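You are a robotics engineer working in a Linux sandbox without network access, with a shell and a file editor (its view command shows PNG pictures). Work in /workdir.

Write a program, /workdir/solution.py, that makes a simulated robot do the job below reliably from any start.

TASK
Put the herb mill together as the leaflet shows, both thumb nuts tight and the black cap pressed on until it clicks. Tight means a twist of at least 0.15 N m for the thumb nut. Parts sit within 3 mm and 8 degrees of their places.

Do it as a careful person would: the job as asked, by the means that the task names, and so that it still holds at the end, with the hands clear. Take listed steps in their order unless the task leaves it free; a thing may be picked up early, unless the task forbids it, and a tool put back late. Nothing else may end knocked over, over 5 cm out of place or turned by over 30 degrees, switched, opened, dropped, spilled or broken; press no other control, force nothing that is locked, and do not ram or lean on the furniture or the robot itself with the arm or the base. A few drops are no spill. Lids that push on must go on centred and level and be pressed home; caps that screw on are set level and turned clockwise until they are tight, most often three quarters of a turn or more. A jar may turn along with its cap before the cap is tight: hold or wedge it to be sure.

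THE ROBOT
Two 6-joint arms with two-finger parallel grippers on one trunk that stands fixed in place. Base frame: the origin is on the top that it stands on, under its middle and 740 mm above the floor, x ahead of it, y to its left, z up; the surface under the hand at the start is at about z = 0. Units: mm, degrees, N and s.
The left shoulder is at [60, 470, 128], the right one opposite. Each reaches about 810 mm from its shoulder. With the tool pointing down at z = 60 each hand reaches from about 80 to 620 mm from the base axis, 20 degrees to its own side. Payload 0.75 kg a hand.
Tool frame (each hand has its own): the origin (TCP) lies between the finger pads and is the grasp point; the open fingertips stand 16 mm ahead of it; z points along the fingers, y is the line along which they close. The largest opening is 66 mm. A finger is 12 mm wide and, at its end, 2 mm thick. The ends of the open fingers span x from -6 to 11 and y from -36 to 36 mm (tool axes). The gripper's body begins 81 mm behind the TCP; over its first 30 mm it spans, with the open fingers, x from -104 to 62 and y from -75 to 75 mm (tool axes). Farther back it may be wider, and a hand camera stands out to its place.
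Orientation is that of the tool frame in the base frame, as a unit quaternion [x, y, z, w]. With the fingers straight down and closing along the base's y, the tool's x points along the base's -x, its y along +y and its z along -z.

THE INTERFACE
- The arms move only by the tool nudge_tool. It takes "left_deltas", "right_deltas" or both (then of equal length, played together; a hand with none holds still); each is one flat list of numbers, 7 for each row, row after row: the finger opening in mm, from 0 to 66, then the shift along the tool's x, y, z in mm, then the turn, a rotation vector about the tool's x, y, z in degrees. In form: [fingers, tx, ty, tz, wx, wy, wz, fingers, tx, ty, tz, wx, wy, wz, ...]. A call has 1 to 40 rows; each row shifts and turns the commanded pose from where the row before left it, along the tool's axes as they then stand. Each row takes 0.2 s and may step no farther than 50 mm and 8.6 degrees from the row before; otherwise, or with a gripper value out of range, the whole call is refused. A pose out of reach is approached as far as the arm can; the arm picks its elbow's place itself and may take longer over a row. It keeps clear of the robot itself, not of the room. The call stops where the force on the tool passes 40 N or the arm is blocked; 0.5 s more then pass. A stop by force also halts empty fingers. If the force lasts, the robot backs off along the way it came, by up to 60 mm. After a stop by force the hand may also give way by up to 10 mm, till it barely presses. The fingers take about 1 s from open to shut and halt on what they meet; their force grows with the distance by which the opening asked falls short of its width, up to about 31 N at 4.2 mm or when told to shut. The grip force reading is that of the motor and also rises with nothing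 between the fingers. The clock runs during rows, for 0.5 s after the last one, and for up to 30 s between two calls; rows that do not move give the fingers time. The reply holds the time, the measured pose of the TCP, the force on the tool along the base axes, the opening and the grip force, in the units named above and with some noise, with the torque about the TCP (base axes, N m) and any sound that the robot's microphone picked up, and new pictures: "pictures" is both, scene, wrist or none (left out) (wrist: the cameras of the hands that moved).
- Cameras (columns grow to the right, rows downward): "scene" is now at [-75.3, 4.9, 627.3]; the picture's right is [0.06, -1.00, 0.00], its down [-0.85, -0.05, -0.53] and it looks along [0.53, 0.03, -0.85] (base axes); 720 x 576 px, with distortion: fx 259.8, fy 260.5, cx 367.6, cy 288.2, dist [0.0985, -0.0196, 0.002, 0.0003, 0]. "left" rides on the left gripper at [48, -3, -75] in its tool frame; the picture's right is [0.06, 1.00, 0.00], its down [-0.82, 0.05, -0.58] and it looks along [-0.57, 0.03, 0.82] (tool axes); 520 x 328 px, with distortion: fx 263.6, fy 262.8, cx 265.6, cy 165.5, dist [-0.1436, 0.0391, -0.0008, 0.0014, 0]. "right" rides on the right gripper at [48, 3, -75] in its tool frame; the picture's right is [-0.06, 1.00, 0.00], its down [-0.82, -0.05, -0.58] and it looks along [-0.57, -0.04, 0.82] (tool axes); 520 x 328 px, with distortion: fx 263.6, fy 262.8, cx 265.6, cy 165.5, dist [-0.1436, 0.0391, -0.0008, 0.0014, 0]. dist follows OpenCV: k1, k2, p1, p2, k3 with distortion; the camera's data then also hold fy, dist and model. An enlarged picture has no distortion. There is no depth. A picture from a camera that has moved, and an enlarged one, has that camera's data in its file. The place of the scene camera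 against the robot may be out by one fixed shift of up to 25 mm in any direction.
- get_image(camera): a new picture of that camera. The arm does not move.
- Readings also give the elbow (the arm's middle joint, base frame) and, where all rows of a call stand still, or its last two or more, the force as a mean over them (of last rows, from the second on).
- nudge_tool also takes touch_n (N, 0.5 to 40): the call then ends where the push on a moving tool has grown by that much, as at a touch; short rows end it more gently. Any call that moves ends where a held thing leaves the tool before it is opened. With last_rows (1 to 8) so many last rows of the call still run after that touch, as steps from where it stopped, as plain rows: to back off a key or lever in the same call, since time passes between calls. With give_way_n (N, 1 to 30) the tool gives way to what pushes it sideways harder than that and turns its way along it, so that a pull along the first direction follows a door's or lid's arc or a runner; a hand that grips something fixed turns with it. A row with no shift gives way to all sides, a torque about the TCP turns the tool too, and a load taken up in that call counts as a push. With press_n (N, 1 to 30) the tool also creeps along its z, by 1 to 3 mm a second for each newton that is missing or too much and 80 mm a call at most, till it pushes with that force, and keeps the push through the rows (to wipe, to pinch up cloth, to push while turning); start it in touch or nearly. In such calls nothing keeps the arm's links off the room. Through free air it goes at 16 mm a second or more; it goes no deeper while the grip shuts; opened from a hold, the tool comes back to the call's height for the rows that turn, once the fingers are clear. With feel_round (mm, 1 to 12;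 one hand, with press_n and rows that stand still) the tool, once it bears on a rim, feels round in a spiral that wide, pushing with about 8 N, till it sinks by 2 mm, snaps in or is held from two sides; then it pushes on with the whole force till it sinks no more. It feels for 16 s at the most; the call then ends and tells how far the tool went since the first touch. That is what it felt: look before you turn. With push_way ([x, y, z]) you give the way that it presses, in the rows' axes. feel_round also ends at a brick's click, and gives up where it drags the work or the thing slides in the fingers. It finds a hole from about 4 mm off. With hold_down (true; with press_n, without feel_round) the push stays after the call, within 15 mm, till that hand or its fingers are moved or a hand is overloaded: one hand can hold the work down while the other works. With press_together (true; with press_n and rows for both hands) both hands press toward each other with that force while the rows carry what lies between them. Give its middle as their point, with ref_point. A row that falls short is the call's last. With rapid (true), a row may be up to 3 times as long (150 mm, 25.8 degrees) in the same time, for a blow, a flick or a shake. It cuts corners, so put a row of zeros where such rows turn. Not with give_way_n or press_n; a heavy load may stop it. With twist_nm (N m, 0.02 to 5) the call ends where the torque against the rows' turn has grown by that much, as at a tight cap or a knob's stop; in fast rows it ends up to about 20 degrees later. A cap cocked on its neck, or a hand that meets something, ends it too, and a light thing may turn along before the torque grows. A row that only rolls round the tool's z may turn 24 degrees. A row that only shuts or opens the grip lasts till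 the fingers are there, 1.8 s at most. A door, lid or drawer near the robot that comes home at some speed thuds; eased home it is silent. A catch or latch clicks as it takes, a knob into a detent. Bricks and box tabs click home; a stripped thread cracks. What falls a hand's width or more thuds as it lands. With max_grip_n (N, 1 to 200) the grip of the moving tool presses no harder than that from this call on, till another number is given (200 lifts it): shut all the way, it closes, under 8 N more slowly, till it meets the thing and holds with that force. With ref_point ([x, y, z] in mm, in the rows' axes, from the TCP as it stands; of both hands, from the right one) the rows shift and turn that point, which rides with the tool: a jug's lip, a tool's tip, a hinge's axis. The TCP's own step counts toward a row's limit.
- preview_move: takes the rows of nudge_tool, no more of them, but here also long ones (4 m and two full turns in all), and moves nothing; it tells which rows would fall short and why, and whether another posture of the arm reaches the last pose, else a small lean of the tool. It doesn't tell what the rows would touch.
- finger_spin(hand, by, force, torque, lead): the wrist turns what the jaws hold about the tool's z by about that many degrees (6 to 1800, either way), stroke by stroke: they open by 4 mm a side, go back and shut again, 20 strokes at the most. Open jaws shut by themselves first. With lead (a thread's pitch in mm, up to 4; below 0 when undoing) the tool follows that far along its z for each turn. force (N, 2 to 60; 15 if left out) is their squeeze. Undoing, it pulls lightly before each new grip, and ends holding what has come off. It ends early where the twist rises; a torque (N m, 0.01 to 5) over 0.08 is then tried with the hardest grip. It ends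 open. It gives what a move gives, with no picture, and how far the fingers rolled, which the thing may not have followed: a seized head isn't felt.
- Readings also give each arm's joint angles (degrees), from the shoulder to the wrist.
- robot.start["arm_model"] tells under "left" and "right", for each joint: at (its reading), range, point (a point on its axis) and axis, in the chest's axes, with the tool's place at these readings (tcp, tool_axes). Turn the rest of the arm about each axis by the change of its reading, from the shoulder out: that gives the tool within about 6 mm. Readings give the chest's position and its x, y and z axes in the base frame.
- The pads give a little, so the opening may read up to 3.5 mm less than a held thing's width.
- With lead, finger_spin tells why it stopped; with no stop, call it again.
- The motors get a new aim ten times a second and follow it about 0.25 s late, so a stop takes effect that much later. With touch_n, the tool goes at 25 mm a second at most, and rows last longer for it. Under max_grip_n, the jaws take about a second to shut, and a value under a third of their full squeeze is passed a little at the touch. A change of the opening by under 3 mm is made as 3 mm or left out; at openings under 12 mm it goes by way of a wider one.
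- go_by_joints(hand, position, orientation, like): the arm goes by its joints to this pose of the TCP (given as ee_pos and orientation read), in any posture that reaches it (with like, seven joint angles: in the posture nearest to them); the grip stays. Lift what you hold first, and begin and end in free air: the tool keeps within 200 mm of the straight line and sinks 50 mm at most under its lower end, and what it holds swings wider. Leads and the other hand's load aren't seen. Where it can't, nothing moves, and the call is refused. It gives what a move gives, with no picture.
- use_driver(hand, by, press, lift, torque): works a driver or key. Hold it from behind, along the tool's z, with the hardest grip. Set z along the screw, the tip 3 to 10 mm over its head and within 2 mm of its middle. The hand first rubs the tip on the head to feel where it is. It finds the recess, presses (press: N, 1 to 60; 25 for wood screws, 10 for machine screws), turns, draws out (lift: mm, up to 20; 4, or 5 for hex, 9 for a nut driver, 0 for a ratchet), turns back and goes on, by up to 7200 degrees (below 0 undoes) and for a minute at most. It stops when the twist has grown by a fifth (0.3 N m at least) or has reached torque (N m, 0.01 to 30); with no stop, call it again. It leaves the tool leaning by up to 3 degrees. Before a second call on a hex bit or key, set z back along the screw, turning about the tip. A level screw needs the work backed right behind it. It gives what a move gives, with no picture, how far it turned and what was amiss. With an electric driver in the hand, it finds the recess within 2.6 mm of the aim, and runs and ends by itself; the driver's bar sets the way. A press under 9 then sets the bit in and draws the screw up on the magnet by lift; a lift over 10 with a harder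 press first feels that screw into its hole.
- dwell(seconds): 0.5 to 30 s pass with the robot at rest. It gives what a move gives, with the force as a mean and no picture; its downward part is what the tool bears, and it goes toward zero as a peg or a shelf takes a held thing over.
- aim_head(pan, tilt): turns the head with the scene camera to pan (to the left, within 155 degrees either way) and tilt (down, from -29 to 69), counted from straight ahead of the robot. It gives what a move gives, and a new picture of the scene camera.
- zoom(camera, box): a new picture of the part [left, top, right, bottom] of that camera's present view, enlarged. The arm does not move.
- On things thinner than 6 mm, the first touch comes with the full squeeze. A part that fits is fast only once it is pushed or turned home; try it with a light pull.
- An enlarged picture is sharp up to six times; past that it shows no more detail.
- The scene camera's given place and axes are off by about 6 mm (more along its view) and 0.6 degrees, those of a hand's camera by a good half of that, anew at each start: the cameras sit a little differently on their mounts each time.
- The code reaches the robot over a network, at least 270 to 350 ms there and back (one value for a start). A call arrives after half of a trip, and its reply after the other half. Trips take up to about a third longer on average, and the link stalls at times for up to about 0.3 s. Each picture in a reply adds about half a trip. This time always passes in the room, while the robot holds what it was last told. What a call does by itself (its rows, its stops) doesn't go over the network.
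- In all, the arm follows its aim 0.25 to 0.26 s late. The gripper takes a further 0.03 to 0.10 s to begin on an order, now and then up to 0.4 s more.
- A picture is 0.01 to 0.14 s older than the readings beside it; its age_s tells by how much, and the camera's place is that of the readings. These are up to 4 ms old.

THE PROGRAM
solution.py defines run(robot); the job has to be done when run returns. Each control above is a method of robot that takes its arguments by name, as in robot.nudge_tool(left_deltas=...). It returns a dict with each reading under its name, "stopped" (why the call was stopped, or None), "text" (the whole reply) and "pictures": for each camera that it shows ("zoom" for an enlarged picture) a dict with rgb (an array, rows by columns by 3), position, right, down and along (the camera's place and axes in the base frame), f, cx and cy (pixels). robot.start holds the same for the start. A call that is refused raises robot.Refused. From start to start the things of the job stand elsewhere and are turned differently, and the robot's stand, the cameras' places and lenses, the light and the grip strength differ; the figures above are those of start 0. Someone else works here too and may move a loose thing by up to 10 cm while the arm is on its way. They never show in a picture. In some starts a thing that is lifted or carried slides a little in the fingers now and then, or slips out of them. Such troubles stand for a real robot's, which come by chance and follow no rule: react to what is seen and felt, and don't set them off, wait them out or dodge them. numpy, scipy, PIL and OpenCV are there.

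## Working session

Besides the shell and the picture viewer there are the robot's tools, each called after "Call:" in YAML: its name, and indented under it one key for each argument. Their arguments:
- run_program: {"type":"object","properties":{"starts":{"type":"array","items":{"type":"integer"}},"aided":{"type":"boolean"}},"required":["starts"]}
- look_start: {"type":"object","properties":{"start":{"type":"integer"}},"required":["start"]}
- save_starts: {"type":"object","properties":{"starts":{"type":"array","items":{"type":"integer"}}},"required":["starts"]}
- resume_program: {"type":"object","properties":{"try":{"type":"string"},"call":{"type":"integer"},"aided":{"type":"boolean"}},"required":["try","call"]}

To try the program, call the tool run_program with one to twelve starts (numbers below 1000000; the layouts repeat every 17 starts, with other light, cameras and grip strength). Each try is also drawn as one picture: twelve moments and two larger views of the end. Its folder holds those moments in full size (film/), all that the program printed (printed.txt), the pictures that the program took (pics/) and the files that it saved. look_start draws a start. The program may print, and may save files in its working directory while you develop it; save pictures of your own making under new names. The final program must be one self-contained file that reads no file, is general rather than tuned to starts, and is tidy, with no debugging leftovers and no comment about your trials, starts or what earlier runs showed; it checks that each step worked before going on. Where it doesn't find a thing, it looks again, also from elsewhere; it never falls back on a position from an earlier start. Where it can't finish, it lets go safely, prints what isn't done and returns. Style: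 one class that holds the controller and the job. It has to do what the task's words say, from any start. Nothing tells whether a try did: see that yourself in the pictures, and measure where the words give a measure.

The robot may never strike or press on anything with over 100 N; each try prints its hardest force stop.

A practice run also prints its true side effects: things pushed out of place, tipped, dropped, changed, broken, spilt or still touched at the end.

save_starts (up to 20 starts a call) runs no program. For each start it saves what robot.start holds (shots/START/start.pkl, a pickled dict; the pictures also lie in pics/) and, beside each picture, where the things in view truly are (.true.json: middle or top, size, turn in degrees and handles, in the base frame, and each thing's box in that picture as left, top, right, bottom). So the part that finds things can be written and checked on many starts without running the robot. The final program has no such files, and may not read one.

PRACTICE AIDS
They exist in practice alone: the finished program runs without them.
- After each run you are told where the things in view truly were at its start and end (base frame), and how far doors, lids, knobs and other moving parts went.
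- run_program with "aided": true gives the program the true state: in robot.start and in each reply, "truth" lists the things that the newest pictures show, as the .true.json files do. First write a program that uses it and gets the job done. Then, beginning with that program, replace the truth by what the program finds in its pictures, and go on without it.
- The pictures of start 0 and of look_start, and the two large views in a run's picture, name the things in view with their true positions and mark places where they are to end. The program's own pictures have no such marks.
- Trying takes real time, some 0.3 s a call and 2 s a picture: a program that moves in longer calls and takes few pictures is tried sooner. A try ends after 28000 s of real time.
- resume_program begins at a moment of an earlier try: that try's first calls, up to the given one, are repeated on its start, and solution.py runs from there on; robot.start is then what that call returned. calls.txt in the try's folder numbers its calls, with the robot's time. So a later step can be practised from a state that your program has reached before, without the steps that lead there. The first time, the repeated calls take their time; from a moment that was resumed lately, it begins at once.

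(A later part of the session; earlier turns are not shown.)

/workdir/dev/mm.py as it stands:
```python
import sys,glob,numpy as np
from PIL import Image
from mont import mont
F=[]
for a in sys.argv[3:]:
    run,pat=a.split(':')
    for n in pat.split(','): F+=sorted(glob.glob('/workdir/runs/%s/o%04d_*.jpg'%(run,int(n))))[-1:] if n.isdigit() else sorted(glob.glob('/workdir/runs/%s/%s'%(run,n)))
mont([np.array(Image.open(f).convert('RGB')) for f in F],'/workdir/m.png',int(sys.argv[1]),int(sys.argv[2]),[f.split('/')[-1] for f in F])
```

Call:
run_program:
  starts: [0,1,5,11,12,13,14,16]
  aided: true

```text
start 0: the program ran to its end; ended at 1710 s after 555 calls; force stops 0; side effects: none; picture: runs/043_start0/film.png
truly, at the start (base frame, mm): mill box middle [183.0, 183.0, 19.0], turned 138.0 degrees; burr spindle middle [199.0, 79.0, 58.0], turned 59.0 degrees; burr ring middle [225.0, -64.0, 10.0], turned 167.0 degrees; mill hopper middle [428.0, 297.0, 24.0], turned 131.0 degrees; hopper lid middle [269.0, 396.0, 8.0], turned 68.0 degrees; setting collar middle [192.0, -374.0, 5.0], turned 9.0 degrees; crank handle middle [208.0, -218.0, 17.0], turned 106.0 degrees; thumb nut middle [453.0, -339.0, 7.0], turned -11.0 degrees; thumb nut middle [442.0, -225.0, 7.0], turned -4.0 degrees; spindle cap middle [443.0, -42.0, 8.0], turned 48.0 degrees; spindle rest middle [420.0, -130.0, 11.0], turned -90.0 degrees; leaflet middle [627.0, 25.0, 133.0], turned -91.0 degrees
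truly, at the end (base frame, mm): mill box middle [183.0, 183.0, 19.0], turned 138.0 degrees; burr spindle middle [350.0, 30.0, 111.0], turned 134.0 degrees; mill hopper middle [350.0, 30.0, 100.0], turned 90.0 degrees; hopper lid middle [349.0, 31.0, 132.0], turned 172.0 degrees; setting collar middle [350.0, 31.0, 144.0], turned -110.0 degrees; crank handle middle [255.0, 20.0, 22.0], turned 148.0 degrees; thumb nut middle [350.0, 90.0, 89.0], turned -79.0 degrees; thumb nut middle [350.0, -30.0, 89.0], turned 52.0 degrees; spindle cap middle [443.0, -42.0, 8.0], turned 48.0 degrees
Attempt 1 at the hopper failed: the hopper slipped out of the fingers.
Attempt 1 at the second nut failed: the second nut slipped out of the fingers.
Attempt 1 at the crank failed: the crank does not show in the fingers.
While putting a part back, the crank does not show in the fingers.
Attempt 2 at the crank failed: no hand can bring the crank to its place.
Attempt 3 at the crank failed: no hand can bring the crank to its place.
Attempt 4 at the crank failed: no hand can bring the crank to its place.
Attempt 5 at the crank failed: no hand can bring the crank to its place.
Attempt 6 at the crank failed: no hand can bring the crank to its place.
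Giving up: the crank could not be fitted.
Not done: crank, cap, box.

start 1: the program ran to its end; ended at 445 s after 215 calls; force stops 0; side effects: none; picture: runs/043_start1/film.png
truly, at the start (base frame, mm): mill box middle [135.0, 283.0, 19.0], turned -82.0 degrees; burr spindle middle [440.0, -6.0, 58.0], turned -59.0 degrees; burr ring middle [227.0, 189.0, 10.0], turned -55.0 degrees; mill hopper middle [385.0, 460.0, 24.0], turned 76.0 degrees; hopper lid middle [215.0, 396.0, 8.0], turned 151.0 degrees; setting collar middle [226.0, 59.0, 5.0], turned -54.0 degrees; crank handle middle [455.0, 146.0, 17.0], turned 160.0 degrees; thumb nut middle [244.0, -325.0, 7.0], turned 44.0 degrees; thumb nut middle [498.0, -4.0, 7.0], turned 121.0 degrees; spindle cap middle [300.0, -346.0, 8.0], turned 53.0 degrees
truly, at the end (base frame, mm): mill box middle [135.0, 283.0, 19.0], turned -82.0 degrees; burr spindle middle [350.0, 80.0, 111.0], turned -89.0 degrees; burr ring middle [350.0, 80.0, 78.0], turned 9.0 degrees; mill hopper middle [349.0, 80.0, 100.0], turned -90.0 degrees; hopper lid middle [215.0, 396.0, 8.0], turned 151.0 degrees; setting collar middle [226.0, 59.0, 5.0], turned -54.0 degrees; crank handle middle [455.0, 146.0, 17.0], turned 160.0 degrees; thumb nut middle [229.0, -8.0, 7.0], turned 18.0 degrees; thumb nut middle [498.0, -4.0, 7.0], turned 121.0 degrees; spindle cap middle [300.0, -346.0, 8.0], turned 53.0 degrees
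Attempt 1 at the ring failed: the ring is not where it was.
Attempt 1 at the first nut failed: the first nut slipped out of the fingers.
Attempt 2 at the first nut failed: no hand can bring the first nut to its place.
Attempt 3 at the first nut failed: no hand can bring the first nut to its place.
Attempt 4 at the first nut failed: no hand can bring the first nut to its place.
Attempt 5 at the first nut failed: no hand can bring the first nut to its place.
Attempt 6 at the first nut failed: no hand can bring the first nut to its place.
Giving up: the first nut could not be fitted.
Not done: first nut, second nut, lid, collar, crank, cap, box.

start 5: the program ran to its end; ended at 1072 s after 498 calls; force stops 0; side effects: none; picture: runs/043_start5/film.png
truly, at the start (base frame, mm): mill box middle [196.0, 236.0, 19.0], turned 134.0 degrees; burr spindle middle [426.0, 35.0, 58.0], turned -169.0 degrees; burr ring middle [168.0, 91.0, 10.0], turned -112.0 degrees; mill hopper middle [396.0, 284.0, 24.0], turned -107.0 degrees; hopper lid middle [206.0, 411.0, 8.0], turned 126.0 degrees; setting collar middle [114.0, -185.0, 5.0], turned 154.0 degrees; crank handle middle [113.0, -3.0, 17.0], turned 180.0 degrees; thumb nut middle [335.0, -252.0, 7.0], turned 58.0 degrees; thumb nut middle [161.0, -132.0, 7.0], turned 86.0 degrees; spindle cap middle [341.0, -348.0, 8.0], turned 32.0 degrees
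truly, at the end (base frame, mm): mill box middle [196.0, 236.0, 19.0], turned 134.0 degrees; burr spindle middle [300.0, 80.0, 111.0], turned 116.0 degrees; burr ring middle [300.0, 80.0, 78.0], turned -97.0 degrees; mill hopper middle [300.0, 81.0, 100.0], turned -90.0 degrees; hopper lid middle [206.0, 411.0, 8.0], turned 126.0 degrees; setting collar middle [114.0, -185.0, 5.0], turned 154.0 degrees; crank handle middle [113.0, -3.0, 17.0], turned 180.0 degrees; thumb nut middle [300.0, 20.0, 89.0], turned 114.0 degrees; thumb nut middle [140.0, -59.0, 12.0], turned 60.0 degrees; spindle cap middle [341.0, -348.0, 8.0], turned 32.0 degrees
Attempt 1 at the second nut failed: no hand can bring the second nut to its place.
Attempt 2 at the second nut failed: no hand can bring the second nut to its place.
Attempt 3 at the second nut failed: the second nut is not where it was.
Attempt 4 at the second nut failed: the second nut slipped out of the fingers.
Attempt 5 at the second nut failed: no hand can bring the second nut to its place.
Attempt 6 at the second nut failed: no hand can bring the second nut to its place.
Giving up: the second nut could not be fitted.
Not done: second nut, lid, collar, crank, cap, box.

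start 11: the program ran to its end; ended at 1688 s after 719 calls; force stops 1, the hardest at 47 N; side effects: none; picture: runs/043_start11/film.png
truly, at the start (base frame, mm): mill box middle [81.0, 263.0, 19.0], turned -24.0 degrees; burr spindle middle [481.0, -277.0, 58.0], turned -125.0 degrees; burr ring middle [324.0, -304.0, 10.0], turned 174.0 degrees; mill hopper middle [381.0, 237.0, 24.0], turned 114.0 degrees; hopper lid middle [153.0, 51.0, 8.0], turned -18.0 degrees; setting collar middle [286.0, -138.0, 5.0], turned -19.0 degrees; crank handle middle [122.0, -268.0, 17.0], turned 14.0 degrees; thumb nut middle [428.0, -197.0, 7.0], turned 71.0 degrees; thumb nut middle [128.0, -69.0, 7.0], turned 122.0 degrees; spindle cap middle [288.0, -86.0, 8.0], turned 97.0 degrees; spindle rest middle [370.0, -130.0, 11.0], turned -90.0 degrees; leaflet middle [569.0, -21.0, 133.0], turned -91.0 degrees
truly, at the end (base frame, mm): mill box middle [226.0, 33.0, 27.0], turned -95.0 degrees; burr ring middle [300.0, 30.0, 78.0], turned 114.0 degrees; mill hopper middle [300.0, 29.0, 100.0], turned -90.0 degrees; hopper lid middle [300.0, 29.0, 132.0], turned -2.0 degrees; setting collar middle [300.0, 29.0, 144.0], turned -64.0 degrees; crank handle middle [300.0, -3.0, 165.0], turned -90.0 degrees; thumb nut middle [300.0, -30.0, 89.0], turned 109.0 degrees; thumb nut middle [300.0, 90.0, 89.0], turned 98.0 degrees; spindle cap middle [300.0, 28.0, 169.0], turned 68.0 degrees
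Attempt 1 at the crank failed: the crank does not sit in its place.
Attempt 1 at the box failed: the box does not sit in its place.
Attempt 2 at the box failed: the left arm was stopped: stopped in row 2 (left hand): the force on the tool passed its limit at 47 N (the readings are from after the stop); the commanded pose is now the measured one.
Attempt 3 at the box failed: the box does not sit in its place.
Attempt 4 at the box failed: the box does not sit in its place.
Attempt 5 at the box failed: the box does not sit in its place.
Attempt 6 at the box failed: the box does not sit in its place.
Giving up: the box could not be fitted.
Not done: box.

start 12: the program ran to its end; ended at 1769 s after 565 calls; force stops 1, the hardest at 40 N; side effects: none; picture: runs/043_start12/film.png
truly, at the start (base frame, mm): mill box middle [247.0, 172.0, 19.0], turned 167.0 degrees; burr spindle middle [150.0, -238.0, 58.0], turned -150.0 degrees; burr ring middle [326.0, -143.0, 10.0], turned -108.0 degrees; mill hopper middle [338.0, 348.0, 24.0], turned 85.0 degrees; hopper lid middle [138.0, 301.0, 8.0], turned 103.0 degrees; setting collar middle [193.0, -57.0, 5.0], turned 152.0 degrees; crank handle middle [226.0, 23.0, 17.0], turned 154.0 degrees; thumb nut middle [247.0, -255.0, 7.0], turned 170.0 degrees; thumb nut middle [292.0, -375.0, 7.0], turned -70.0 degrees; spindle cap middle [305.0, -439.0, 8.0], turned 95.0 degrees; spindle rest middle [420.0, -130.0, 11.0], turned -90.0 degrees; leaflet middle [580.0, 144.0, 133.0], turned -103.0 degrees
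truly, at the end (base frame, mm): mill box middle [247.0, 172.0, 19.0], turned 167.0 degrees; burr spindle middle [350.0, 30.0, 111.0], turned 88.0 degrees; burr ring middle [350.0, 30.0, 78.0], turned 160.0 degrees; mill hopper middle [350.0, 30.0, 100.0], turned -91.0 degrees; hopper lid middle [350.0, 29.0, 132.0], turned -122.0 degrees; setting collar middle [350.0, 29.0, 144.0], turned 168.0 degrees; crank handle middle [257.0, 10.0, 22.0], turned 171.0 degrees; thumb nut middle [350.0, 90.0, 89.0], turned 170.0 degrees; thumb nut middle [350.0, -30.0, 89.0], turned -10.0 degrees; spindle cap middle [305.0, -439.0, 8.0], turned 95.0 degrees
Attempt 1 at the ring failed: the ring is not where it was.
Attempt 1 at the crank failed: the crank slipped out of the fingers.
Attempt 2 at the crank failed: the crank does not show in the fingers.
While putting a part back, the crank does not show in the fingers.
Attempt 3 at the crank failed: no hand can bring the crank to its place.
Attempt 4 at the crank failed: no hand can bring the crank to its place.
Attempt 5 at the crank failed: no hand can bring the crank to its place.
Attempt 6 at the crank failed: no hand can bring the crank to its place.
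Giving up: the crank could not be fitted.
Not done: crank, cap, box.

start 13: the program ran to its end; ended at 394 s after 193 calls; force stops 0; side effects: none; picture: runs/043_start13/film.png
truly, at the start (base frame, mm): mill box middle [142.0, 248.0, 19.0], turned 125.0 degrees; burr spindle middle [167.0, -146.0, 58.0], turned 3.0 degrees; burr ring middle [367.0, -191.0, 10.0], turned 40.0 degrees; mill hopper middle [425.0, 236.0, 24.0], turned -103.0 degrees; hopper lid middle [352.0, 399.0, 8.0], turned 116.0 degrees; setting collar middle [354.0, -306.0, 5.0], turned 106.0 degrees; crank handle middle [114.0, -199.0, 17.0], turned -73.0 degrees; thumb nut middle [564.0, -216.0, 7.0], turned 70.0 degrees; thumb nut middle [252.0, -303.0, 7.0], turned -37.0 degrees; spindle cap middle [366.0, -256.0, 8.0], turned 165.0 degrees; spindle rest middle [420.0, -80.0, 11.0], turned -90.0 degrees; leaflet middle [628.0, 156.0, 133.0], turned -95.0 degrees
truly, at the end (base frame, mm): mill box middle [142.0, 248.0, 19.0], turned 125.0 degrees; burr spindle middle [350.0, 80.0, 111.0], turned -106.0 degrees; burr ring middle [350.0, 79.0, 78.0], turned 9.0 degrees; mill hopper middle [350.0, 80.0, 100.0], turned -90.0 degrees; hopper lid middle [352.0, 399.0, 8.0], turned 116.0 degrees; setting collar middle [354.0, -306.0, 5.0], turned 106.0 degrees; crank handle middle [114.0, -199.0, 17.0], turned -73.0 degrees; thumb nut middle [564.0, -216.0, 7.0], turned 70.0 degrees; thumb nut middle [223.0, 4.0, 7.0], turned -128.0 degrees; spindle cap middle [366.0, -256.0, 8.0], turned 165.0 degrees
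Attempt 1 at the first nut failed: no hand can bring the first nut to its place.
Attempt 2 at the first nut failed: no hand can bring the first nut to its place.
Attempt 3 at the first nut failed: no hand can bring the first nut to its place.
Attempt 4 at the first nut failed: no hand can bring the first nut to its place.
Attempt 5 at the first nut failed: no hand can bring the first nut to its place.
Attempt 6 at the first nut failed: no hand can bring the first nut to its place.
Giving up: the first nut could not be fitted.
Not done: first nut, second nut, lid, collar, crank, cap, box.

start 14: the program ran to its end; ended at 475 s after 166 calls; force stops 0; side effects: none; picture: runs/043_start14/film.png
truly, at the start (base frame, mm): mill box middle [151.0, -43.0, 19.0], turned 178.0 degrees; burr spindle middle [240.0, 88.0, 66.0], turned -167.0 degrees; burr ring middle [167.0, 87.0, 10.0], turned -8.0 degrees; mill hopper middle [422.0, 387.0, 24.0], turned 0.0 degrees; hopper lid middle [242.0, 266.0, 8.0], turned 166.0 degrees; setting collar middle [371.0, -165.0, 5.0], turned -102.0 degrees; crank handle middle [263.0, -215.0, 17.0], turned 126.0 degrees; thumb nut middle [144.0, -195.0, 7.0], turned -74.0 degrees; thumb nut middle [389.0, -249.0, 7.0], turned -19.0 degrees; spindle cap middle [106.0, -273.0, 8.0], turned -151.0 degrees; leaflet middle [592.0, 71.0, 133.0], turned -91.0 degrees; spindle rest middle [370.0, -80.0, 11.0], turned -90.0 degrees
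truly, at the end (base frame, mm): mill box middle [151.0, -43.0, 19.0], turned 178.0 degrees; burr spindle middle [337.0, -29.0, 10.0], turned 24.0 degrees; burr ring middle [167.0, 87.0, 10.0], turned -8.0 degrees; mill hopper middle [422.0, 387.0, 24.0], turned 0.0 degrees; hopper lid middle [242.0, 266.0, 8.0], turned 166.0 degrees; setting collar middle [371.0, -165.0, 5.0], turned -102.0 degrees; crank handle middle [263.0, -215.0, 17.0], turned 126.0 degrees; thumb nut middle [144.0, -195.0, 7.0], turned -74.0 degrees; thumb nut middle [389.0, -249.0, 7.0], turned -19.0 degrees; spindle cap middle [106.0, -273.0, 8.0], turned -151.0 degrees
Attempt 1 at the spindle failed: no clear way for the left arm.
While putting a part back, the spindle is not where it was.
Attempt 2 at the spindle failed: no hand can bring the spindle to its place.
Attempt 3 at the spindle failed: no hand can bring the spindle to its place.
Attempt 4 at the spindle failed: no hand can bring the spindle to its place.
Attempt 5 at the spindle failed: no hand can bring the spindle to its place.
Attempt 6 at the spindle failed: no hand can bring the spindle to its place.
Giving up: the spindle could not be fitted.
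Not done: spindle, ring, hopper, first nut, second nut, lid, collar, crank, cap, box.

start 16: the program ran to its end; ended at 2073 s after 681 calls; force stops 0; side effects: none; picture: runs/043_start16/film.png
truly, at the start (base frame, mm): mill box middle [454.0, 177.0, 19.0], turned -85.0 degrees; burr spindle middle [495.0, -78.0, 58.0], turned -96.0 degrees; burr ring middle [305.0, 177.0, 10.0], turned 86.0 degrees; mill hopper middle [401.0, 292.0, 24.0], turned -18.0 degrees; hopper lid middle [295.0, 464.0, 8.0], turned 100.0 degrees; setting collar middle [332.0, -240.0, 5.0], turned -134.0 degrees; crank handle middle [471.0, 48.0, 17.0], turned -82.0 degrees; thumb nut middle [484.0, -197.0, 7.0], turned 6.0 degrees; thumb nut middle [435.0, -55.0, 7.0], turned 101.0 degrees; spindle cap middle [230.0, -10.0, 8.0], turned -139.0 degrees; spindle rest middle [420.0, -130.0, 11.0], turned -90.0 degrees; leaflet middle [639.0, 30.0, 133.0], turned -90.0 degrees
truly, at the end (base frame, mm): mill box middle [454.0, 177.0, 19.0], turned -85.0 degrees; burr spindle middle [350.0, 30.0, 111.0], turned -83.0 degrees; mill hopper middle [351.0, 30.0, 100.0], turned 90.0 degrees; hopper lid middle [351.0, 30.0, 132.0], turned -155.0 degrees; setting collar middle [350.0, 29.0, 144.0], turned 166.0 degrees; crank handle middle [133.0, 7.0, 10.0], turned -122.0 degrees; thumb nut middle [350.0, -30.0, 89.0], turned 63.0 degrees; thumb nut middle [350.0, 90.0, 89.0], turned 116.0 degrees; spindle cap middle [230.0, -10.0, 8.0], turned -139.0 degrees
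Attempt 1 at the crank failed: the crank does not show in the fingers.
While putting a part back, the crank does not show in the fingers.
Attempt 2 at the crank failed: the crank does not show in the fingers.
While putting a part back, the crank does not show in the fingers.
Attempt 3 at the crank failed: the crank does not show in the fingers.
While putting a part back, the crank does not show in the fingers.
Attempt 4 at the crank failed: the crank is not where it was.
Attempt 5 at the crank failed: no hand can bring the crank to its place.
Attempt 6 at the crank failed: no hand can bring the crank to its place.
Giving up: the crank could not be fitted.
Not done: crank, cap, box.
```

```bash
cd /workdir/runs; sort -k2 -n ../dev/mon.txt | tail -1; for s in 0 11 12 16; do echo "--- $s"; grep -A12 'PLAN crank' 043_start$s/log.txt | grep -v '^--' | grep -E 'PLAN|regard|heard|PRINT|left the' | cut -c1-230 | head -7; done
```

```text
22:47:24 1802 2181 4.82 24
--- 0
PLAN crank right cost 5.6 lean 24 to [  0.   0. 149.] w 17.5 [array([ 64.,  14., 120., -13.,  68., 163.]), array([ 58.,  28.,  65.,   7.,  64., -17.])]
 #445 regard crank q 0.74/0.78 [-134.7 -280.5   24.3] t0.3 y106.7 | true [-134. -277.   24.] t0 y107
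 #445 regard crank q 0.76/0.78 [-134.6 -280.5   24.3] t0.5 y106.8 | true [-134. -277.   24.] t0 y107
 #451 regard crank q 0.41/0.75 [ -0.9   1.1 170.5] t0.6 y-89.3 | true [ -2.   0. 171.] t1 y-84
 #451 regard crank q 0.46/0.83 [ -1.9  -2.4 172.2] t13.9 y-89.0 | true [ -2.   0. 171.] t1 y-84
PRINT Attempt 1 at the crank failed: the crank does not show in the fingers.
--- 11
PLAN crank right cost 4.6 lean 16 to [  0.   0. 149.] w 17.5 [array([  65.,   -9.,  148.,   21.,   48., -123.]), array([63., 28., 63.,  4., 72., -7.])]
 #430 regard crank q 0.91/0.73 [-208.1 -308.6   24.7] t0.6 y13.8 | true [-207. -307.   24.] t0 y13
 #430 regard crank q 0.91/0.72 [-208.  -308.6   24.8] t0.8 y13.7 | true [-207. -307.   24.] t0 y13
 #435 regard crank q 0.83/0.72 [  0.6  -2.2 175.4] t0.6 y-89.3 | true [  1.  -5. 172.] t2 y-88
 #435 regard crank q 0.69/0.72 [  0.2  -3.  175.9] t0.6 y-89.2 | true [  1.  -5. 172.] t2 y-88
PLAN crank left cost 2.2 lean 24 to [  0.   0. 149.] w 17.5 [array([ 56.,  25.,  68.,  15.,  81., 115.]), array([ 53.,  22.,  75.,  21.,  74., 106.])]
 #473 regard crank q 0.86/0.72 [  0.7   1.2 179.3] t7.4 y-84.2 | true [  1.  -4. 169.] t9 y-84
--- 12
PLAN crank right cost 9.6 lean 16 to [  0.   0. 149.] w 17.5 [array([ 73.,  45.,  62., -13.,  80., 119.]), array([ 58.,  36.,  50.,   6.,  79., -16.])]
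  #424 nudge_tool stops so far: 1, the hardest at 40 N | stopped in row 7 (right hand): the held thing left the tool; the commanded pose is now the measured one
PLAN crank right cost 9.5 lean 16 to [  0.   0. 149.] w 17.5 [array([ 73.,  44.,  63., -13.,  80., 117.]), array([ 58.,  36.,  50.,   6.,  79., -16.])]
--- 16
PLAN crank left cost 2.8 lean 24 to [  0.   0. 149.] w 17.5 [array([ 36.,  42.,  70.,  25.,  60., 110.]), array([ 48.,  25.,  69.,  21.,  75., 120.])]
 #464 regard crank q 0.46/0.48 [117.5  48.1  25.1] t0.2 y-81.0 | true [118.  46.  25.] t0 y-65
 #464 regard crank q 0.43/0.62 [117.7  50.2  23.7] t9.8 y-79.6 | true [118.  46.  25.] t0 y-65
PRINT Attempt 1 at the crank failed: the crank does not show in the fingers.
 #466 regard crank q 0.45/0.48 [117.8  47.7  50.5] t0.3 y-81.0 | true [118.  45.  50.] t0 y-65
 #466 regard crank q 0.39/0.67 [118.1  50.   47.5] t11.3 y-79.5 | true [118.  45.  50.] t0 y-65
PRINT While putting a part back, the crank does not show in the fingers.
```

```bash
cd /workdir/dev; grep -B1 -A14 'PLAN crank' ../runs/043_start12/log.txt | tail -22 | cut -c1-200; python3 mm.py 3 520 043_start0:445,451 043_start16:464 '043_start12:o044*regard.jpg' 043_start11:430,435
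```

```text
 #422 settle t1080 tool [-99.  -19.   17.8] F [ 0.   2.9 -0.4] Mz 0.00 w 31.9 lag [-0.  -1.3 -1.   0.2  0.3 -0.1]
  #423 nudge_tool stops so far: 1, the hardest at 40 N
  #424 nudge_tool stops so far: 1, the hardest at 40 N | stopped in row 7 (right hand): the held thing left the tool; the commanded pose is now the measured one
PRINT Attempt 1 at the crank failed: the crank slipped out of the fingers.
=== checkpoint trouble424 call 424 clock 1084.0 cpu 90
--
=== checkpoint stock435 call 435 clock 1097.1 cpu 126
PLAN crank right cost 9.5 lean 16 to [  0.   0. 149.] w 17.5 [array([ 73.,  44.,  63., -13.,  80., 117.]), array([ 58.,  36.,  50.,   6.,  79., -16.])]
  #436 nudge_tool stops so far: 1, the hardest at 40 N
  #437 nudge_tool stops so far: 1, the hardest at 40 N
 #438 inspect crank q 0.91/0.78 [-95.8 -20.2   0.1] t0.1 y156.2 | true [-96. -18.   0.] t0 y156
  #439 nudge_tool stops so far: 1, the hardest at 40 N
 #440 inspect crank q 0.89/0.74 [-95.5 -20.    0.3] t0.1 y156.3 | true [-96. -18.   0.] t0 y156
  #441 nudge_tool stops so far: 1, the hardest at 40 N
  #442 nudge_tool stops so far: 1, the hardest at 40 N
  #443 nudge_tool stops so far: 1, the hardest at 40 N
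  #444 nudge_tool stops so far: 1, the hardest at 40 N
  #445 nudge_tool stops so far: 1, the hardest at 40 N
  #446 nudge_tool stops so far: 1, the hardest at 40 N
  #447 nudge_tool stops so far: 1, the hardest at 40 N
  #448 nudge_tool stops so far: 1, the hardest at 40 N
 #448 settle t1153 tool [-98.4 -18.5  18.1] F [ 0.3  2.1 -3. ] Mz -0.04 w 31.0 lag [ 0.  -2.1 -0.8 -0.4 -0.1 -0.1]
```

View /workdir/m.png

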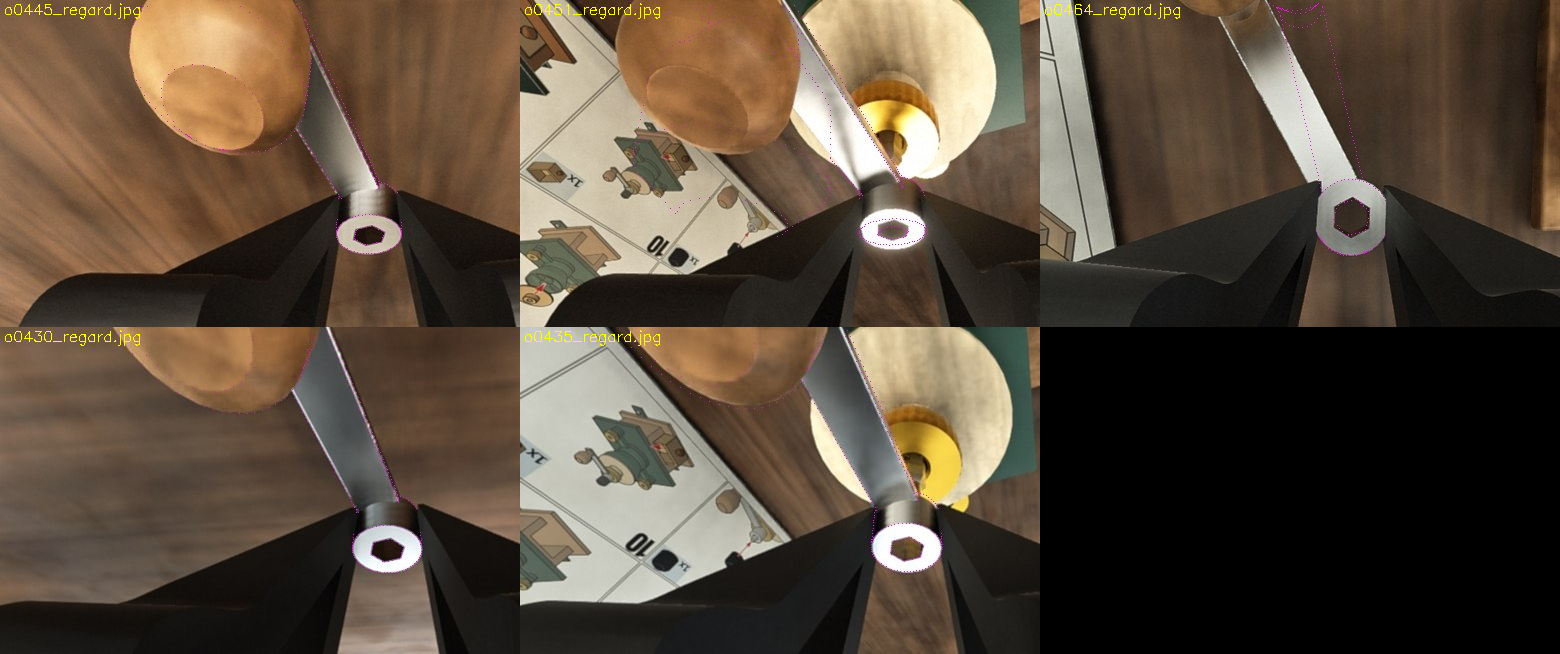

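```bash
cd /workdir/dev; wc -l src/*.py debug.py; cat src/10_geometry.py src/20_shapes.py
```

```text
   188 src/10_geometry.py
   198 src/20_shapes.py
   268 src/30_vision.py
    81 src/40_arm.py
   415 src/50_controller.py
   117 src/60_finding.py
   316 src/70_handling.py
    85 src/80_job.py
   105 src/85_rest.py
   100 src/90_run.py
   121 debug.py
  1994 total
"""Put the herb mill together with two soft arms, guided by their cameras.

Things are found by fitting edge models of them to the pictures. All poses are
4 x 4 matrices in the mill's frame: the origin lies on the table under the
spindle, x points away from the robot and z up. Units are mm, degrees and N.
"""
import re
from contextlib import suppress
from functools import lru_cache
from itertools import product
from types import SimpleNamespace as Record

import cv2
import numpy as np
from scipy.optimize import least_squares
from scipy.spatial import ConvexHull, cKDTree
from scipy.spatial.transform import Rotation

AHEAD, LEFT, UP = np.eye(3)
HOME = np.eye(4)


# ------------------------------------------------------------------ poses

def turn(vector):
    return cv2.Rodrigues(np.radians(np.asarray(vector, float)))[0]


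def rotvec(pose):
    return Rotation.from_matrix(pose[:3, :3]).as_rotvec(degrees=True)


def frame(place=(0, 0, 0), axes=None):
    pose = np.eye(4)
    pose[:3, 3] = place
    if axes is not None:
        pose[:3, :3] = axes
    return pose


def upright(place, yaw=0.0):
    return frame(place, turn(UP * yaw))


def inverse(pose):
    return frame(-pose[:3, :3].T @ pose[:3, 3], pose[:3, :3].T)


def carry(pose, points):
    return np.asarray(points, float) @ pose[:3, :3].T + pose[:3, 3]


def shifted(pose, change):
    """The pose moved by change[:3] and turned about its origin by change[3:]."""
    return frame(pose[:3, 3] + change[:3], turn(change[3:6]) @ pose[:3, :3])


def difference(pose, other):
    """The change that takes the other pose to this one."""
    return np.r_[pose[:3, 3] - other[:3, 3], rotvec(pose @ inverse(other))]


def raised(pose, height):
    return frame(UP * height) @ pose


def pointing(yaw, lean):
    """Tool axes with the fingers down, leaning forward in the direction yaw."""
    return turn(UP * yaw) @ turn([0, -lean, 0]) @ np.diag([-1.0, 1.0, -1.0])


def heading(vector):
    return np.degrees(np.arctan2(vector[1], vector[0]))


def slant(pose):
    return np.degrees(np.arccos(np.clip(pose[2, 2], -1, 1)))


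def wrap(angle, period=360):
    return (angle + period / 2) % period - period / 2


def norm(vectors):
    return np.linalg.norm(vectors, axis=-1)


def unit(vectors):
    return vectors / (norm(vectors)[..., None] + 1e-12)


# ----------------------------------------------------------------- shapes
# A loft is a stack of closed rings of corners; a solid is a set of lofts.

def lathe(profile, at=(0, 0), sides=40, phase=0):
    angle = np.radians(phase + np.arange(sides) * 360 / sides)
    return np.array([np.c_[at[0] + r * np.cos(angle), at[1] + r * np.sin(angle), np.full(sides, z)]
                     for r, z in profile])


def oblong(x0, x1, y0, y1, z):
    return [(x0, y0, z), (x1, y0, z), (x1, y1, z), (x0, y1, z)]


def closed(*rings):
    rings = np.array(rings, float)
    ends = [np.tile(ring.mean(0), (len(ring), 1)) for ring in (rings[0], rings[-1])]
    return np.array([ends[0], *rings, ends[1]])


def prism(corners, z0, z1):
    return closed(*[np.c_[corners, np.full(len(corners), z)] for z in (z0, z1)])


def block(x0, x1, y0, y1, z0, z1):
    return closed(oblong(x0, x1, y0, y1, z0), oblong(x0, x1, y0, y1, z1))


def tongue(start, end, radius):
    """The outline of a strip along x with a round end."""
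    angle = np.linspace(-np.pi / 2, np.pi / 2, 11)
    return np.r_[np.c_[end + radius * np.cos(angle), radius * np.sin(angle)],
                 [(start, radius), (start, -radius)]]


def mirrored(loft):
    return (loft * [1, -1, 1])[:, ::-1]


def solid(lofts, spacing=1.0, counts=None):
    """The faces of the lofts, and points along their edges with the normals to both sides."""
    faces, normals, edges = [], [], []
    for rings in lofts:
        beside = np.roll(rings, -1, 1)
        quads = np.stack([rings[:-1], beside[:-1], beside[1:], rings[1:]], 2)
        normal = unit(np.cross(quads[:, :, 2] - quads[:, :, 0], quads[:, :, 3] - quads[:, :, 1]))
        first = normal[-1:] if np.allclose(rings[0], rings[-1]) else -normal[:1]
        faces.append(quads.reshape(-1, 4, 3))
        normals.append(normal.reshape(-1, 3))
        for ends, other in ((beside[:-1], np.r_[first, normal[:-1]]), (rings[1:], np.roll(normal, 1, 1))):
            edges.append(np.stack([rings[:-1], ends, other, normal], 2).reshape(-1, 4, 3))
    edges = np.concatenate(edges)
    length = norm(edges[:, 1] - edges[:, 0])
    bend = np.sum(edges[:, 2] * edges[:, 3], 1)
    if counts is None:
        counts = np.maximum(1, np.round(length / spacing)).astype(int) * ((length > 1e-6) & (bend < 0.99999))
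    index = np.repeat(np.arange(len(edges)), counts)
    share = (np.arange(len(index)) - (np.cumsum(counts) - counts)[index] + 0.5) / counts[index]
    start, end, left, right = edges[index].transpose(1, 0, 2)
    return Record(faces=np.concatenate(faces), normals=np.concatenate(normals), counts=counts,
                  points=start + (end - start) * share[:, None], along=unit(end - start),
                  left=left, right=right, crease=bend[index] < 0.88, length=length[index] / counts[index])


def merged(solids):
    """Solids, each at its pose, as one."""
    whole = Record(**{field: np.concatenate([getattr(shape, field) for shape, _ in solids])
                      for field in ("crease", "length")})
    for field in ("faces", "points", "normals", "along", "left", "right"):
        setattr(whole, field, np.concatenate([
            getattr(shape, field) @ pose[:3, :3].T + pose[:3, 3] * (field in ("faces", "points"))
            for shape, pose in solids]))
    return whole


def surface(shape, spacing=3.0):
    """Points spread over the faces of a solid."""
    points = []
    for a, b, c, d in shape.faces:
        u, v = (np.linspace(0, 1, 2 + int(max(norm(p), norm(q)) / spacing))
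                for p, q in ((b - a, c - d), (d - a, c - b)))
        near, far = a + u[:, None] * (b - a), d + u[:, None] * (c - d)
        points.append((near + v[:, None, None] * (far - near)).reshape(-1, 3))
    points = np.concatenate(points)
    return points[np.unique(np.round(points / spacing * 1.2), axis=0, return_index=True)[1]]


def hidden(shape, eye, points):
    """Which of the points the solid hides from the eye."""
    front = np.sum((eye - shape.faces[:, 0]) * shape.normals, 1) > 0
    faces, normals, rays = (a.astype(np.float32) for a in
                            (shape.faces[front] - eye, shape.normals[front], points - eye))
    hit = rays @ normals.T - np.sum(faces[:, 0] * normals, 1) < -0.25
    for k in range(4):
        hit &= rays @ np.cross(faces[:, k], faces[:, (k + 1) % 4]).T <= 1e-3
    return hit.any(1)


# ------------------------------------------------- the mill and its parts

STUD_Y, SPINDLE_TOP, FLOOR = 60.0, 168.0, 7.0
ORDER = ["spindle", "ring", "hopper", "first nut", "second nut", "lid", "collar", "crank", "cap", "box"]
KIND = {"hopper": "hopper", "box": "box", "lid": "lid", "spindle rest": "rest", "crank": "crank", "ring": "ring",
        "spindle": "spindle", "collar": "collar", "first nut": "nut", "second nut": "nut", "cap": "cap"}
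LIKENESS = {"hopper": 0.7, "box": 0.72, "lid": 0.68, "rest": 0.74, "crank": 0.73, "ring": 0.7, "spindle": 0.73,
            "collar": 0.73, "nut": 0.74, "cap": 0.82}      # the least share of a thing's edges that must fit


def mill_lofts():
    corner = np.arctan2(76, 54)
    angle = np.r_[np.linspace(-corner, corner, 13)[:-1], np.linspace(corner, np.pi - corner, 9)[:-1]]
    ways = np.c_[np.cos(np.r_[angle, angle + np.pi]), np.sin(np.r_[angle, angle + np.pi])]
    rim = 1 / np.max(np.abs(ways) / [54, 76], 1)[:, None]
    plate = np.array([np.c_[ways * r, np.full(len(ways), z)] for r, z in (
        (19.5, 57.9), (rim, 57.9), (rim, 67.1), (27.9, 67.1), (27.9, 74.5), (24.5, 74.5), (23.5, 73.5),
        (23.5, 67.4), (19.5, 67.4), (19.5, 57.9))])
    wall = block(-49.5, 50, 30.1, 44.7, 6.5, 57.9)
    stud = lathe([(8.6, 67.1), (8.1, 75.3), (3.1, 75.3), (3.1, 87.4), (2.5, 88), (0, 88)], (0, STUD_Y), 24)
    return [plate, wall, mirrored(wall), stud, mirrored(stud), block(-77.9, 55.8, -56, 56, 0, 6.5),
            block(-11.9, 11.9, -78.2, 78.2, 0, 2.1), block(-49.5, -39, -30.1, 30.1, 48, 57.9),
            lathe([(9.3, 50), (9.3, 67.8), (5.6, 67.8), (3.8, 66), (3.8, 50)], sides=32)]


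def spindle_lofts():
    return [lathe([(0, 0), (2.7, 0), (3.7, 1), (3.7, 15.1), (14.9, 15.1), (6.1, 35.4), (4.8, 35.4), (4.8, 92.6),
                   (4.1, 93.4), (0, 93.4)], sides=32),
            lathe([(4.5, 93.4), (4.5, 105.1), (3, 106.4), (0, 106.4)], sides=6, phase=30),
            lathe([(3, 106.4), (3, 114), (2, 115), (0, 115)], sides=24)]


def hopper_lofts():
    ear = prism(tongue(25, STUD_Y, 9.55), 0, 5.9)
    hole = lathe([(3.21, 5.91), (3.2, 5.91), (3.2, 0)], (STUD_Y, 0), 20)
    bridge = block(9.3, 34, -2.8, 2.8, 42, 45.7)
    return [lathe([(25, 0), (28.1, 0), (28.1, 12.1), (20.7, 12.4), (36.1, 35.9), (36.1, 48), (33.1, 48),
                   (33.1, 35.9), (17.7, 12.4), (25, 0)]),
            lathe([(4.9, 36), (10.3, 36), (10.3, 48), (4.9, 48), (4.9, 36)], sides=24),
            *[loft * [s, s, 1] for loft in (ear, hole, bridge) for s in (1, -1)]]


def crank_lofts():
    return [lathe([(0, 0), (9.1, 0), (9.1, 12), (0, 12)], sides=32), block(7, 65.2, -5.6, 5.6, 0.1, 3.1),
            lathe([(4.56, 12.01), (4.55, 12.01), (4.55, 9)], sides=6, phase=30),
            lathe([(5.9, 3.1), (5.9, 8.6), (10.85, 17.3), (10.85, 28), (6, 33), (0, 33)], (57.6, 0), 32)]


def box_lofts():
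    def ring(front, back, side, cut, z):
        return [(front, -side, z), (back - 2.3 * cut, -side, z), (back, cut - side, z), (back, side - cut, z),
                (back - 2.3 * cut, side, z), (front, side, z)]

    knob = lathe([(0, -52.5), (7.1, -52.5), (7.7, -51.9), (7.7, -42.6), (3.8, -42.6), (3.8, -35.5)], (0, 20), 20)
    return [closed(*[ring(-35.5, 52.5, 29, 2.6, z) for z in (0, 38)],
                   *[ring(-27.3, 46.6, 24.9, 0.1, z) for z in (38, 4.8)]), knob[..., [2, 0, 1]]]


def leaflet_lofts():
    return [closed(oblong(-96, -93, -210, 210, 1), oblong(53, 56, -210, 210, 265)), block(-90, 96, -210, 210, 0, 2)]


LOFTS = {
    "mill": mill_lofts(), "leaflet": leaflet_lofts(), "spindle": spindle_lofts(), "hopper": hopper_lofts(),
    "crank": crank_lofts(), "box": box_lofts(),
    "rest": [block(-32, 32, -32, 32, 0, 22), lathe([(4.51, 22.01), (4.5, 22.01), (4.5, 17)])],
    "ring": [lathe([(16.5, 0), (23, 0), (23, 19), (22, 20), (17.4, 20), (12.9, 11.8), (16.5, 0)])],
    "nut": [lathe([(3.2, 0), (7.2, 0), (7.2, 4.3), (11.6, 4.3), (11.6, 14), (3.2, 14), (3.2, 0)])],
    "lid": [lathe([(5.2, 0), (37, 0), (37, 3), (12.1, 3), (12.1, 15), (5.2, 15), (5.2, 0)])],
    "collar": [lathe([(5.15, 0), (16.3, 0), (16.3, 10), (6.3, 10), (5.15, 8.8), (5.15, 0)])],
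    "cap": [lathe([(0, 0), (8.8, 0), (8.8, 11.4), (5, 15), (0, 15)])],
}
SHAPES = {kind: solid(lofts, {"mill": 1.5, "leaflet": 4}.get(kind, 1)) for kind, lofts in LOFTS.items()}
SPACING = {kind: {"mill": 4.5, "leaflet": 10}.get(kind, 3) for kind in SHAPES}
CLOUDS = {kind: surface(shape, SPACING[kind]) for kind, shape in SHAPES.items()}
# For each part that is held about its axis: the width there, the height of the grip, the lowest
# height for the fingertips, and the best lean of the hand (below 0 its camera is on top).
GRIPS = {"spindle": (9.6, 66, 45, 24), "ring": (46, 15, 8.6, 16), "hopper": (20.6, 43.5, 36, -16),
         "nut": (23.2, 9, 3.5, 0), "lid": (24.2, 10, 4.4, -24), "collar": (33.3, 6.5, 1.4, -24),
         "crank": (17.5, 7.5, 1.6, -24), "cap": (17.5, 8, 2, -24)}
# The height of each part in its place, and the heights above that at which it meets a hole or a pin.
SEATS = {"spindle": (52.7, [15.1]), "ring": (67.5, [100, 7]), "hopper": (76, [56, 12]), "nut": (82, [6]),
         "lid": (124, [44]), "collar": (139, [29]), "crank": (149, [19, 10]), "cap": (161, [7])}
BOX_DEPTH = 88.0    # how far the box goes into the mill
STROKE = 40.0       # how far the fingers can turn a nut beside the hopper
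TWIST = 0.22        # N m that a nut has to withstand; 0.15 counts as tight
PERIOD = {"box": 360, "crank": 360, "leaflet": 360, "hopper": 180, "rest": 90}     # of the looks of what is not round


# ------------------------------------------------------------ the gripper

def finger_rings(opening, thickness):
    return np.array([[(-33, 7, -54), (36, 7, -54), (36, 21, -54), (-33, 21, -54)],
                     [(-15.6, 3.1, -14), (15.5, 3.1, -14), (15.5, thickness[0], -14), (-15.6, thickness[1], -14)],
                     [(-4.5, 0, 16), (5.7, 0, 16), (5.7, thickness[2], 16), (-4.5, thickness[2], 16)]]
                    ) + [0, opening / 2, 0]


def finger_solid(opening):
    """The fingers as their own camera sees them; only the edges near the tips are kept."""
    finger = closed(*finger_rings(opening, (5.7, 14.9, 0.55)))
    shape = solid([finger, mirrored(finger)], 0.7)
    near = shape.points[:, 2] > -13.9
    for field in ("points", "along", "left", "right", "crease", "length"):
        setattr(shape, field, getattr(shape, field)[near])
    return shape


@lru_cache(maxsize=None)
def hand_hull(opening):
    """Six-sided blocks that enclose the hand, as planes in the tool's frame; its body has room to spare."""
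    rings = finger_rings(opening, (11.5, 11.5, 2))
    finger = [closed(*rings[:2]), closed(*rings[1:]), block(-28, 28, opening / 2, opening / 2 + 28, -76, -52)]
    lofts = [*finger, *map(mirrored, finger), block(-41, 39, -78, 78, -112, -70), block(30, 71, -17, 17, -107, -69),
             block(-113, -30, -28, 28, -159, -95), block(-43, 43, -41, 41, -240, -112)]
    shape = solid(lofts, 1000)
    keep = np.tile(np.isin(np.arange(12), (0, 4, 5, 6, 7, 8)), len(lofts))
    normals = shape.normals[keep]
    return Record(normals=normals.astype(np.float32),
                  corners=np.concatenate([loft[1:3].reshape(-1, 3) for loft in lofts]),
                  levels=np.max(shape.faces[keep] @ normals[..., None], (1, 2)).astype(np.float32))


def hull_gap(hull, pose, cloud):
    """How far the hull, at the pose, keeps from the points."""
    points = (cloud - pose[:3, 3].astype(np.float32)) @ pose[:3, :3].astype(np.float32)
    points = points[np.all((points > hull.corners.min(0) - 30) & (points < hull.corners.max(0) + 30), 1)]
    heights = hull.normals @ points.T - hull.levels[:, None]
    return float(heights.reshape(len(heights) // 6, 6, -1).max(1).min(initial=30))



def slot(depth):
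    """The box's pose with its rear end this far into the mill."""
    return frame([depth - 102, 0, FLOOR])


def gripping(place, axes, past):
    """The tool's pose with the fingertips this far past a place."""
    return frame(place + axes[:, 2] * (past - 16), axes)


def touching_knob(axes):
    """The pose, in the box's frame, in which the shut fingers just touch the end of its knob."""
    tool = gripping([-53, 0, 20], axes, 4 * (1 - axes[0, 2]))
    while hull_gap(hand_hull(0), tool, CLOUDS["box"]) < 0:
        tool = frame([-1, 0, 0]) @ tool
    return tool


def seat_at(pose, *passes, cost=0):
    return Record(pose=pose, passes=passes, cost=cost)


def period(kind, pose):
    """The turn on the table after which a thing looks the same again; 0 if every turn does."""
    return PERIOD.get(kind, 0) if abs(pose[2, 2]) > 0.98 else 360


@lru_cache(maxsize=None)
def stances(kind):
    """The poses in which a part can rest on the table, the upright one first."""
    found, cloud = [HOME], CLOUDS[kind]
    faces = np.unique(ConvexHull(SHAPES[kind].faces.reshape(-1, 3)).equations.round(4), axis=0)
    heights = -(faces[:, :3] @ cloud.mean(0) + faces[:, 3])
    for face, height in sorted(zip(faces, heights), key=lambda entry: entry[1]):
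        foot, down = cloud.mean(0) + height * face[:3], unit(face[:3])
        if kind not in PERIOD:
            down = np.array([norm(down[:2]), 0, down[2]])
        axes = turn([0, 180 - slant(frame(axes=np.tile(down, (3, 1)))), 0]) @ turn(UP * -heading(down))
        if np.all(faces[:, :3] @ foot + faces[:, 3] < 0.02) and all(axes[2] @ other[2, :3] < 0.95 for other in found):
            found.append(frame(UP * -(cloud @ axes[2]).min(), axes))
    return found


@lru_cache(maxsize=None)
def grasps(kind, fallen=False):
    """The ways to hold a part: the tool's pose in the part's frame, the width held and the opening before."""
    found = []
    if kind == "box":
        for lean, yaw in product(range(-63, 64, 7), (0, 180)):
            steep = max(0, abs(lean) - 40) / 15
            found += [(gripping([x, 0, 26], pointing(yaw, lean), 8), 58, 66, steep) for x in (-28, -16)]
            found += [(gripping([-31.4, y, 34.5], pointing(yaw + 90, lean), 4), 8.2, 20, 2 + steep) for y in (-14, 0, 14)]
    else:
        width, height, floor, best = GRIPS[kind]
        top = CLOUDS[kind][:, 2].max()
        for lean, yaw in product([*range(-56, 57, 8), *((-136, -128, 128, 136) if fallen else ())], range(0, 360, 15)):
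            room = (height - floor if abs(lean) < 90 else top - height - 1.5) - 5.7 * np.sin(np.radians(abs(lean)))
            past = min(room / abs(np.cos(np.radians(lean))), 16 if abs(lean) < 45 else width / 2)
            found.append((gripping(UP * height, pointing(yaw, lean), past), width, width + 14,
                          min(abs(lean - best), 80) / 20 + (abs(lean) > 45)))
    cloud, usable = CLOUDS[kind].astype(np.float32), []
    for pose, width, opening, cost in found:
        if all(hull_gap(hand_hull(opening), pose @ frame(UP * -back), cloud) > 0.8 for back in (0, 12, 25)):
            cramped = max(0, 6 - hull_gap(hand_hull(opening + 2), raised(pose, 5), cloud))
            usable.append(Record(pose=pose, width=width, opening=opening, cost=cost + 0.5 * cramped))
    return usable
```

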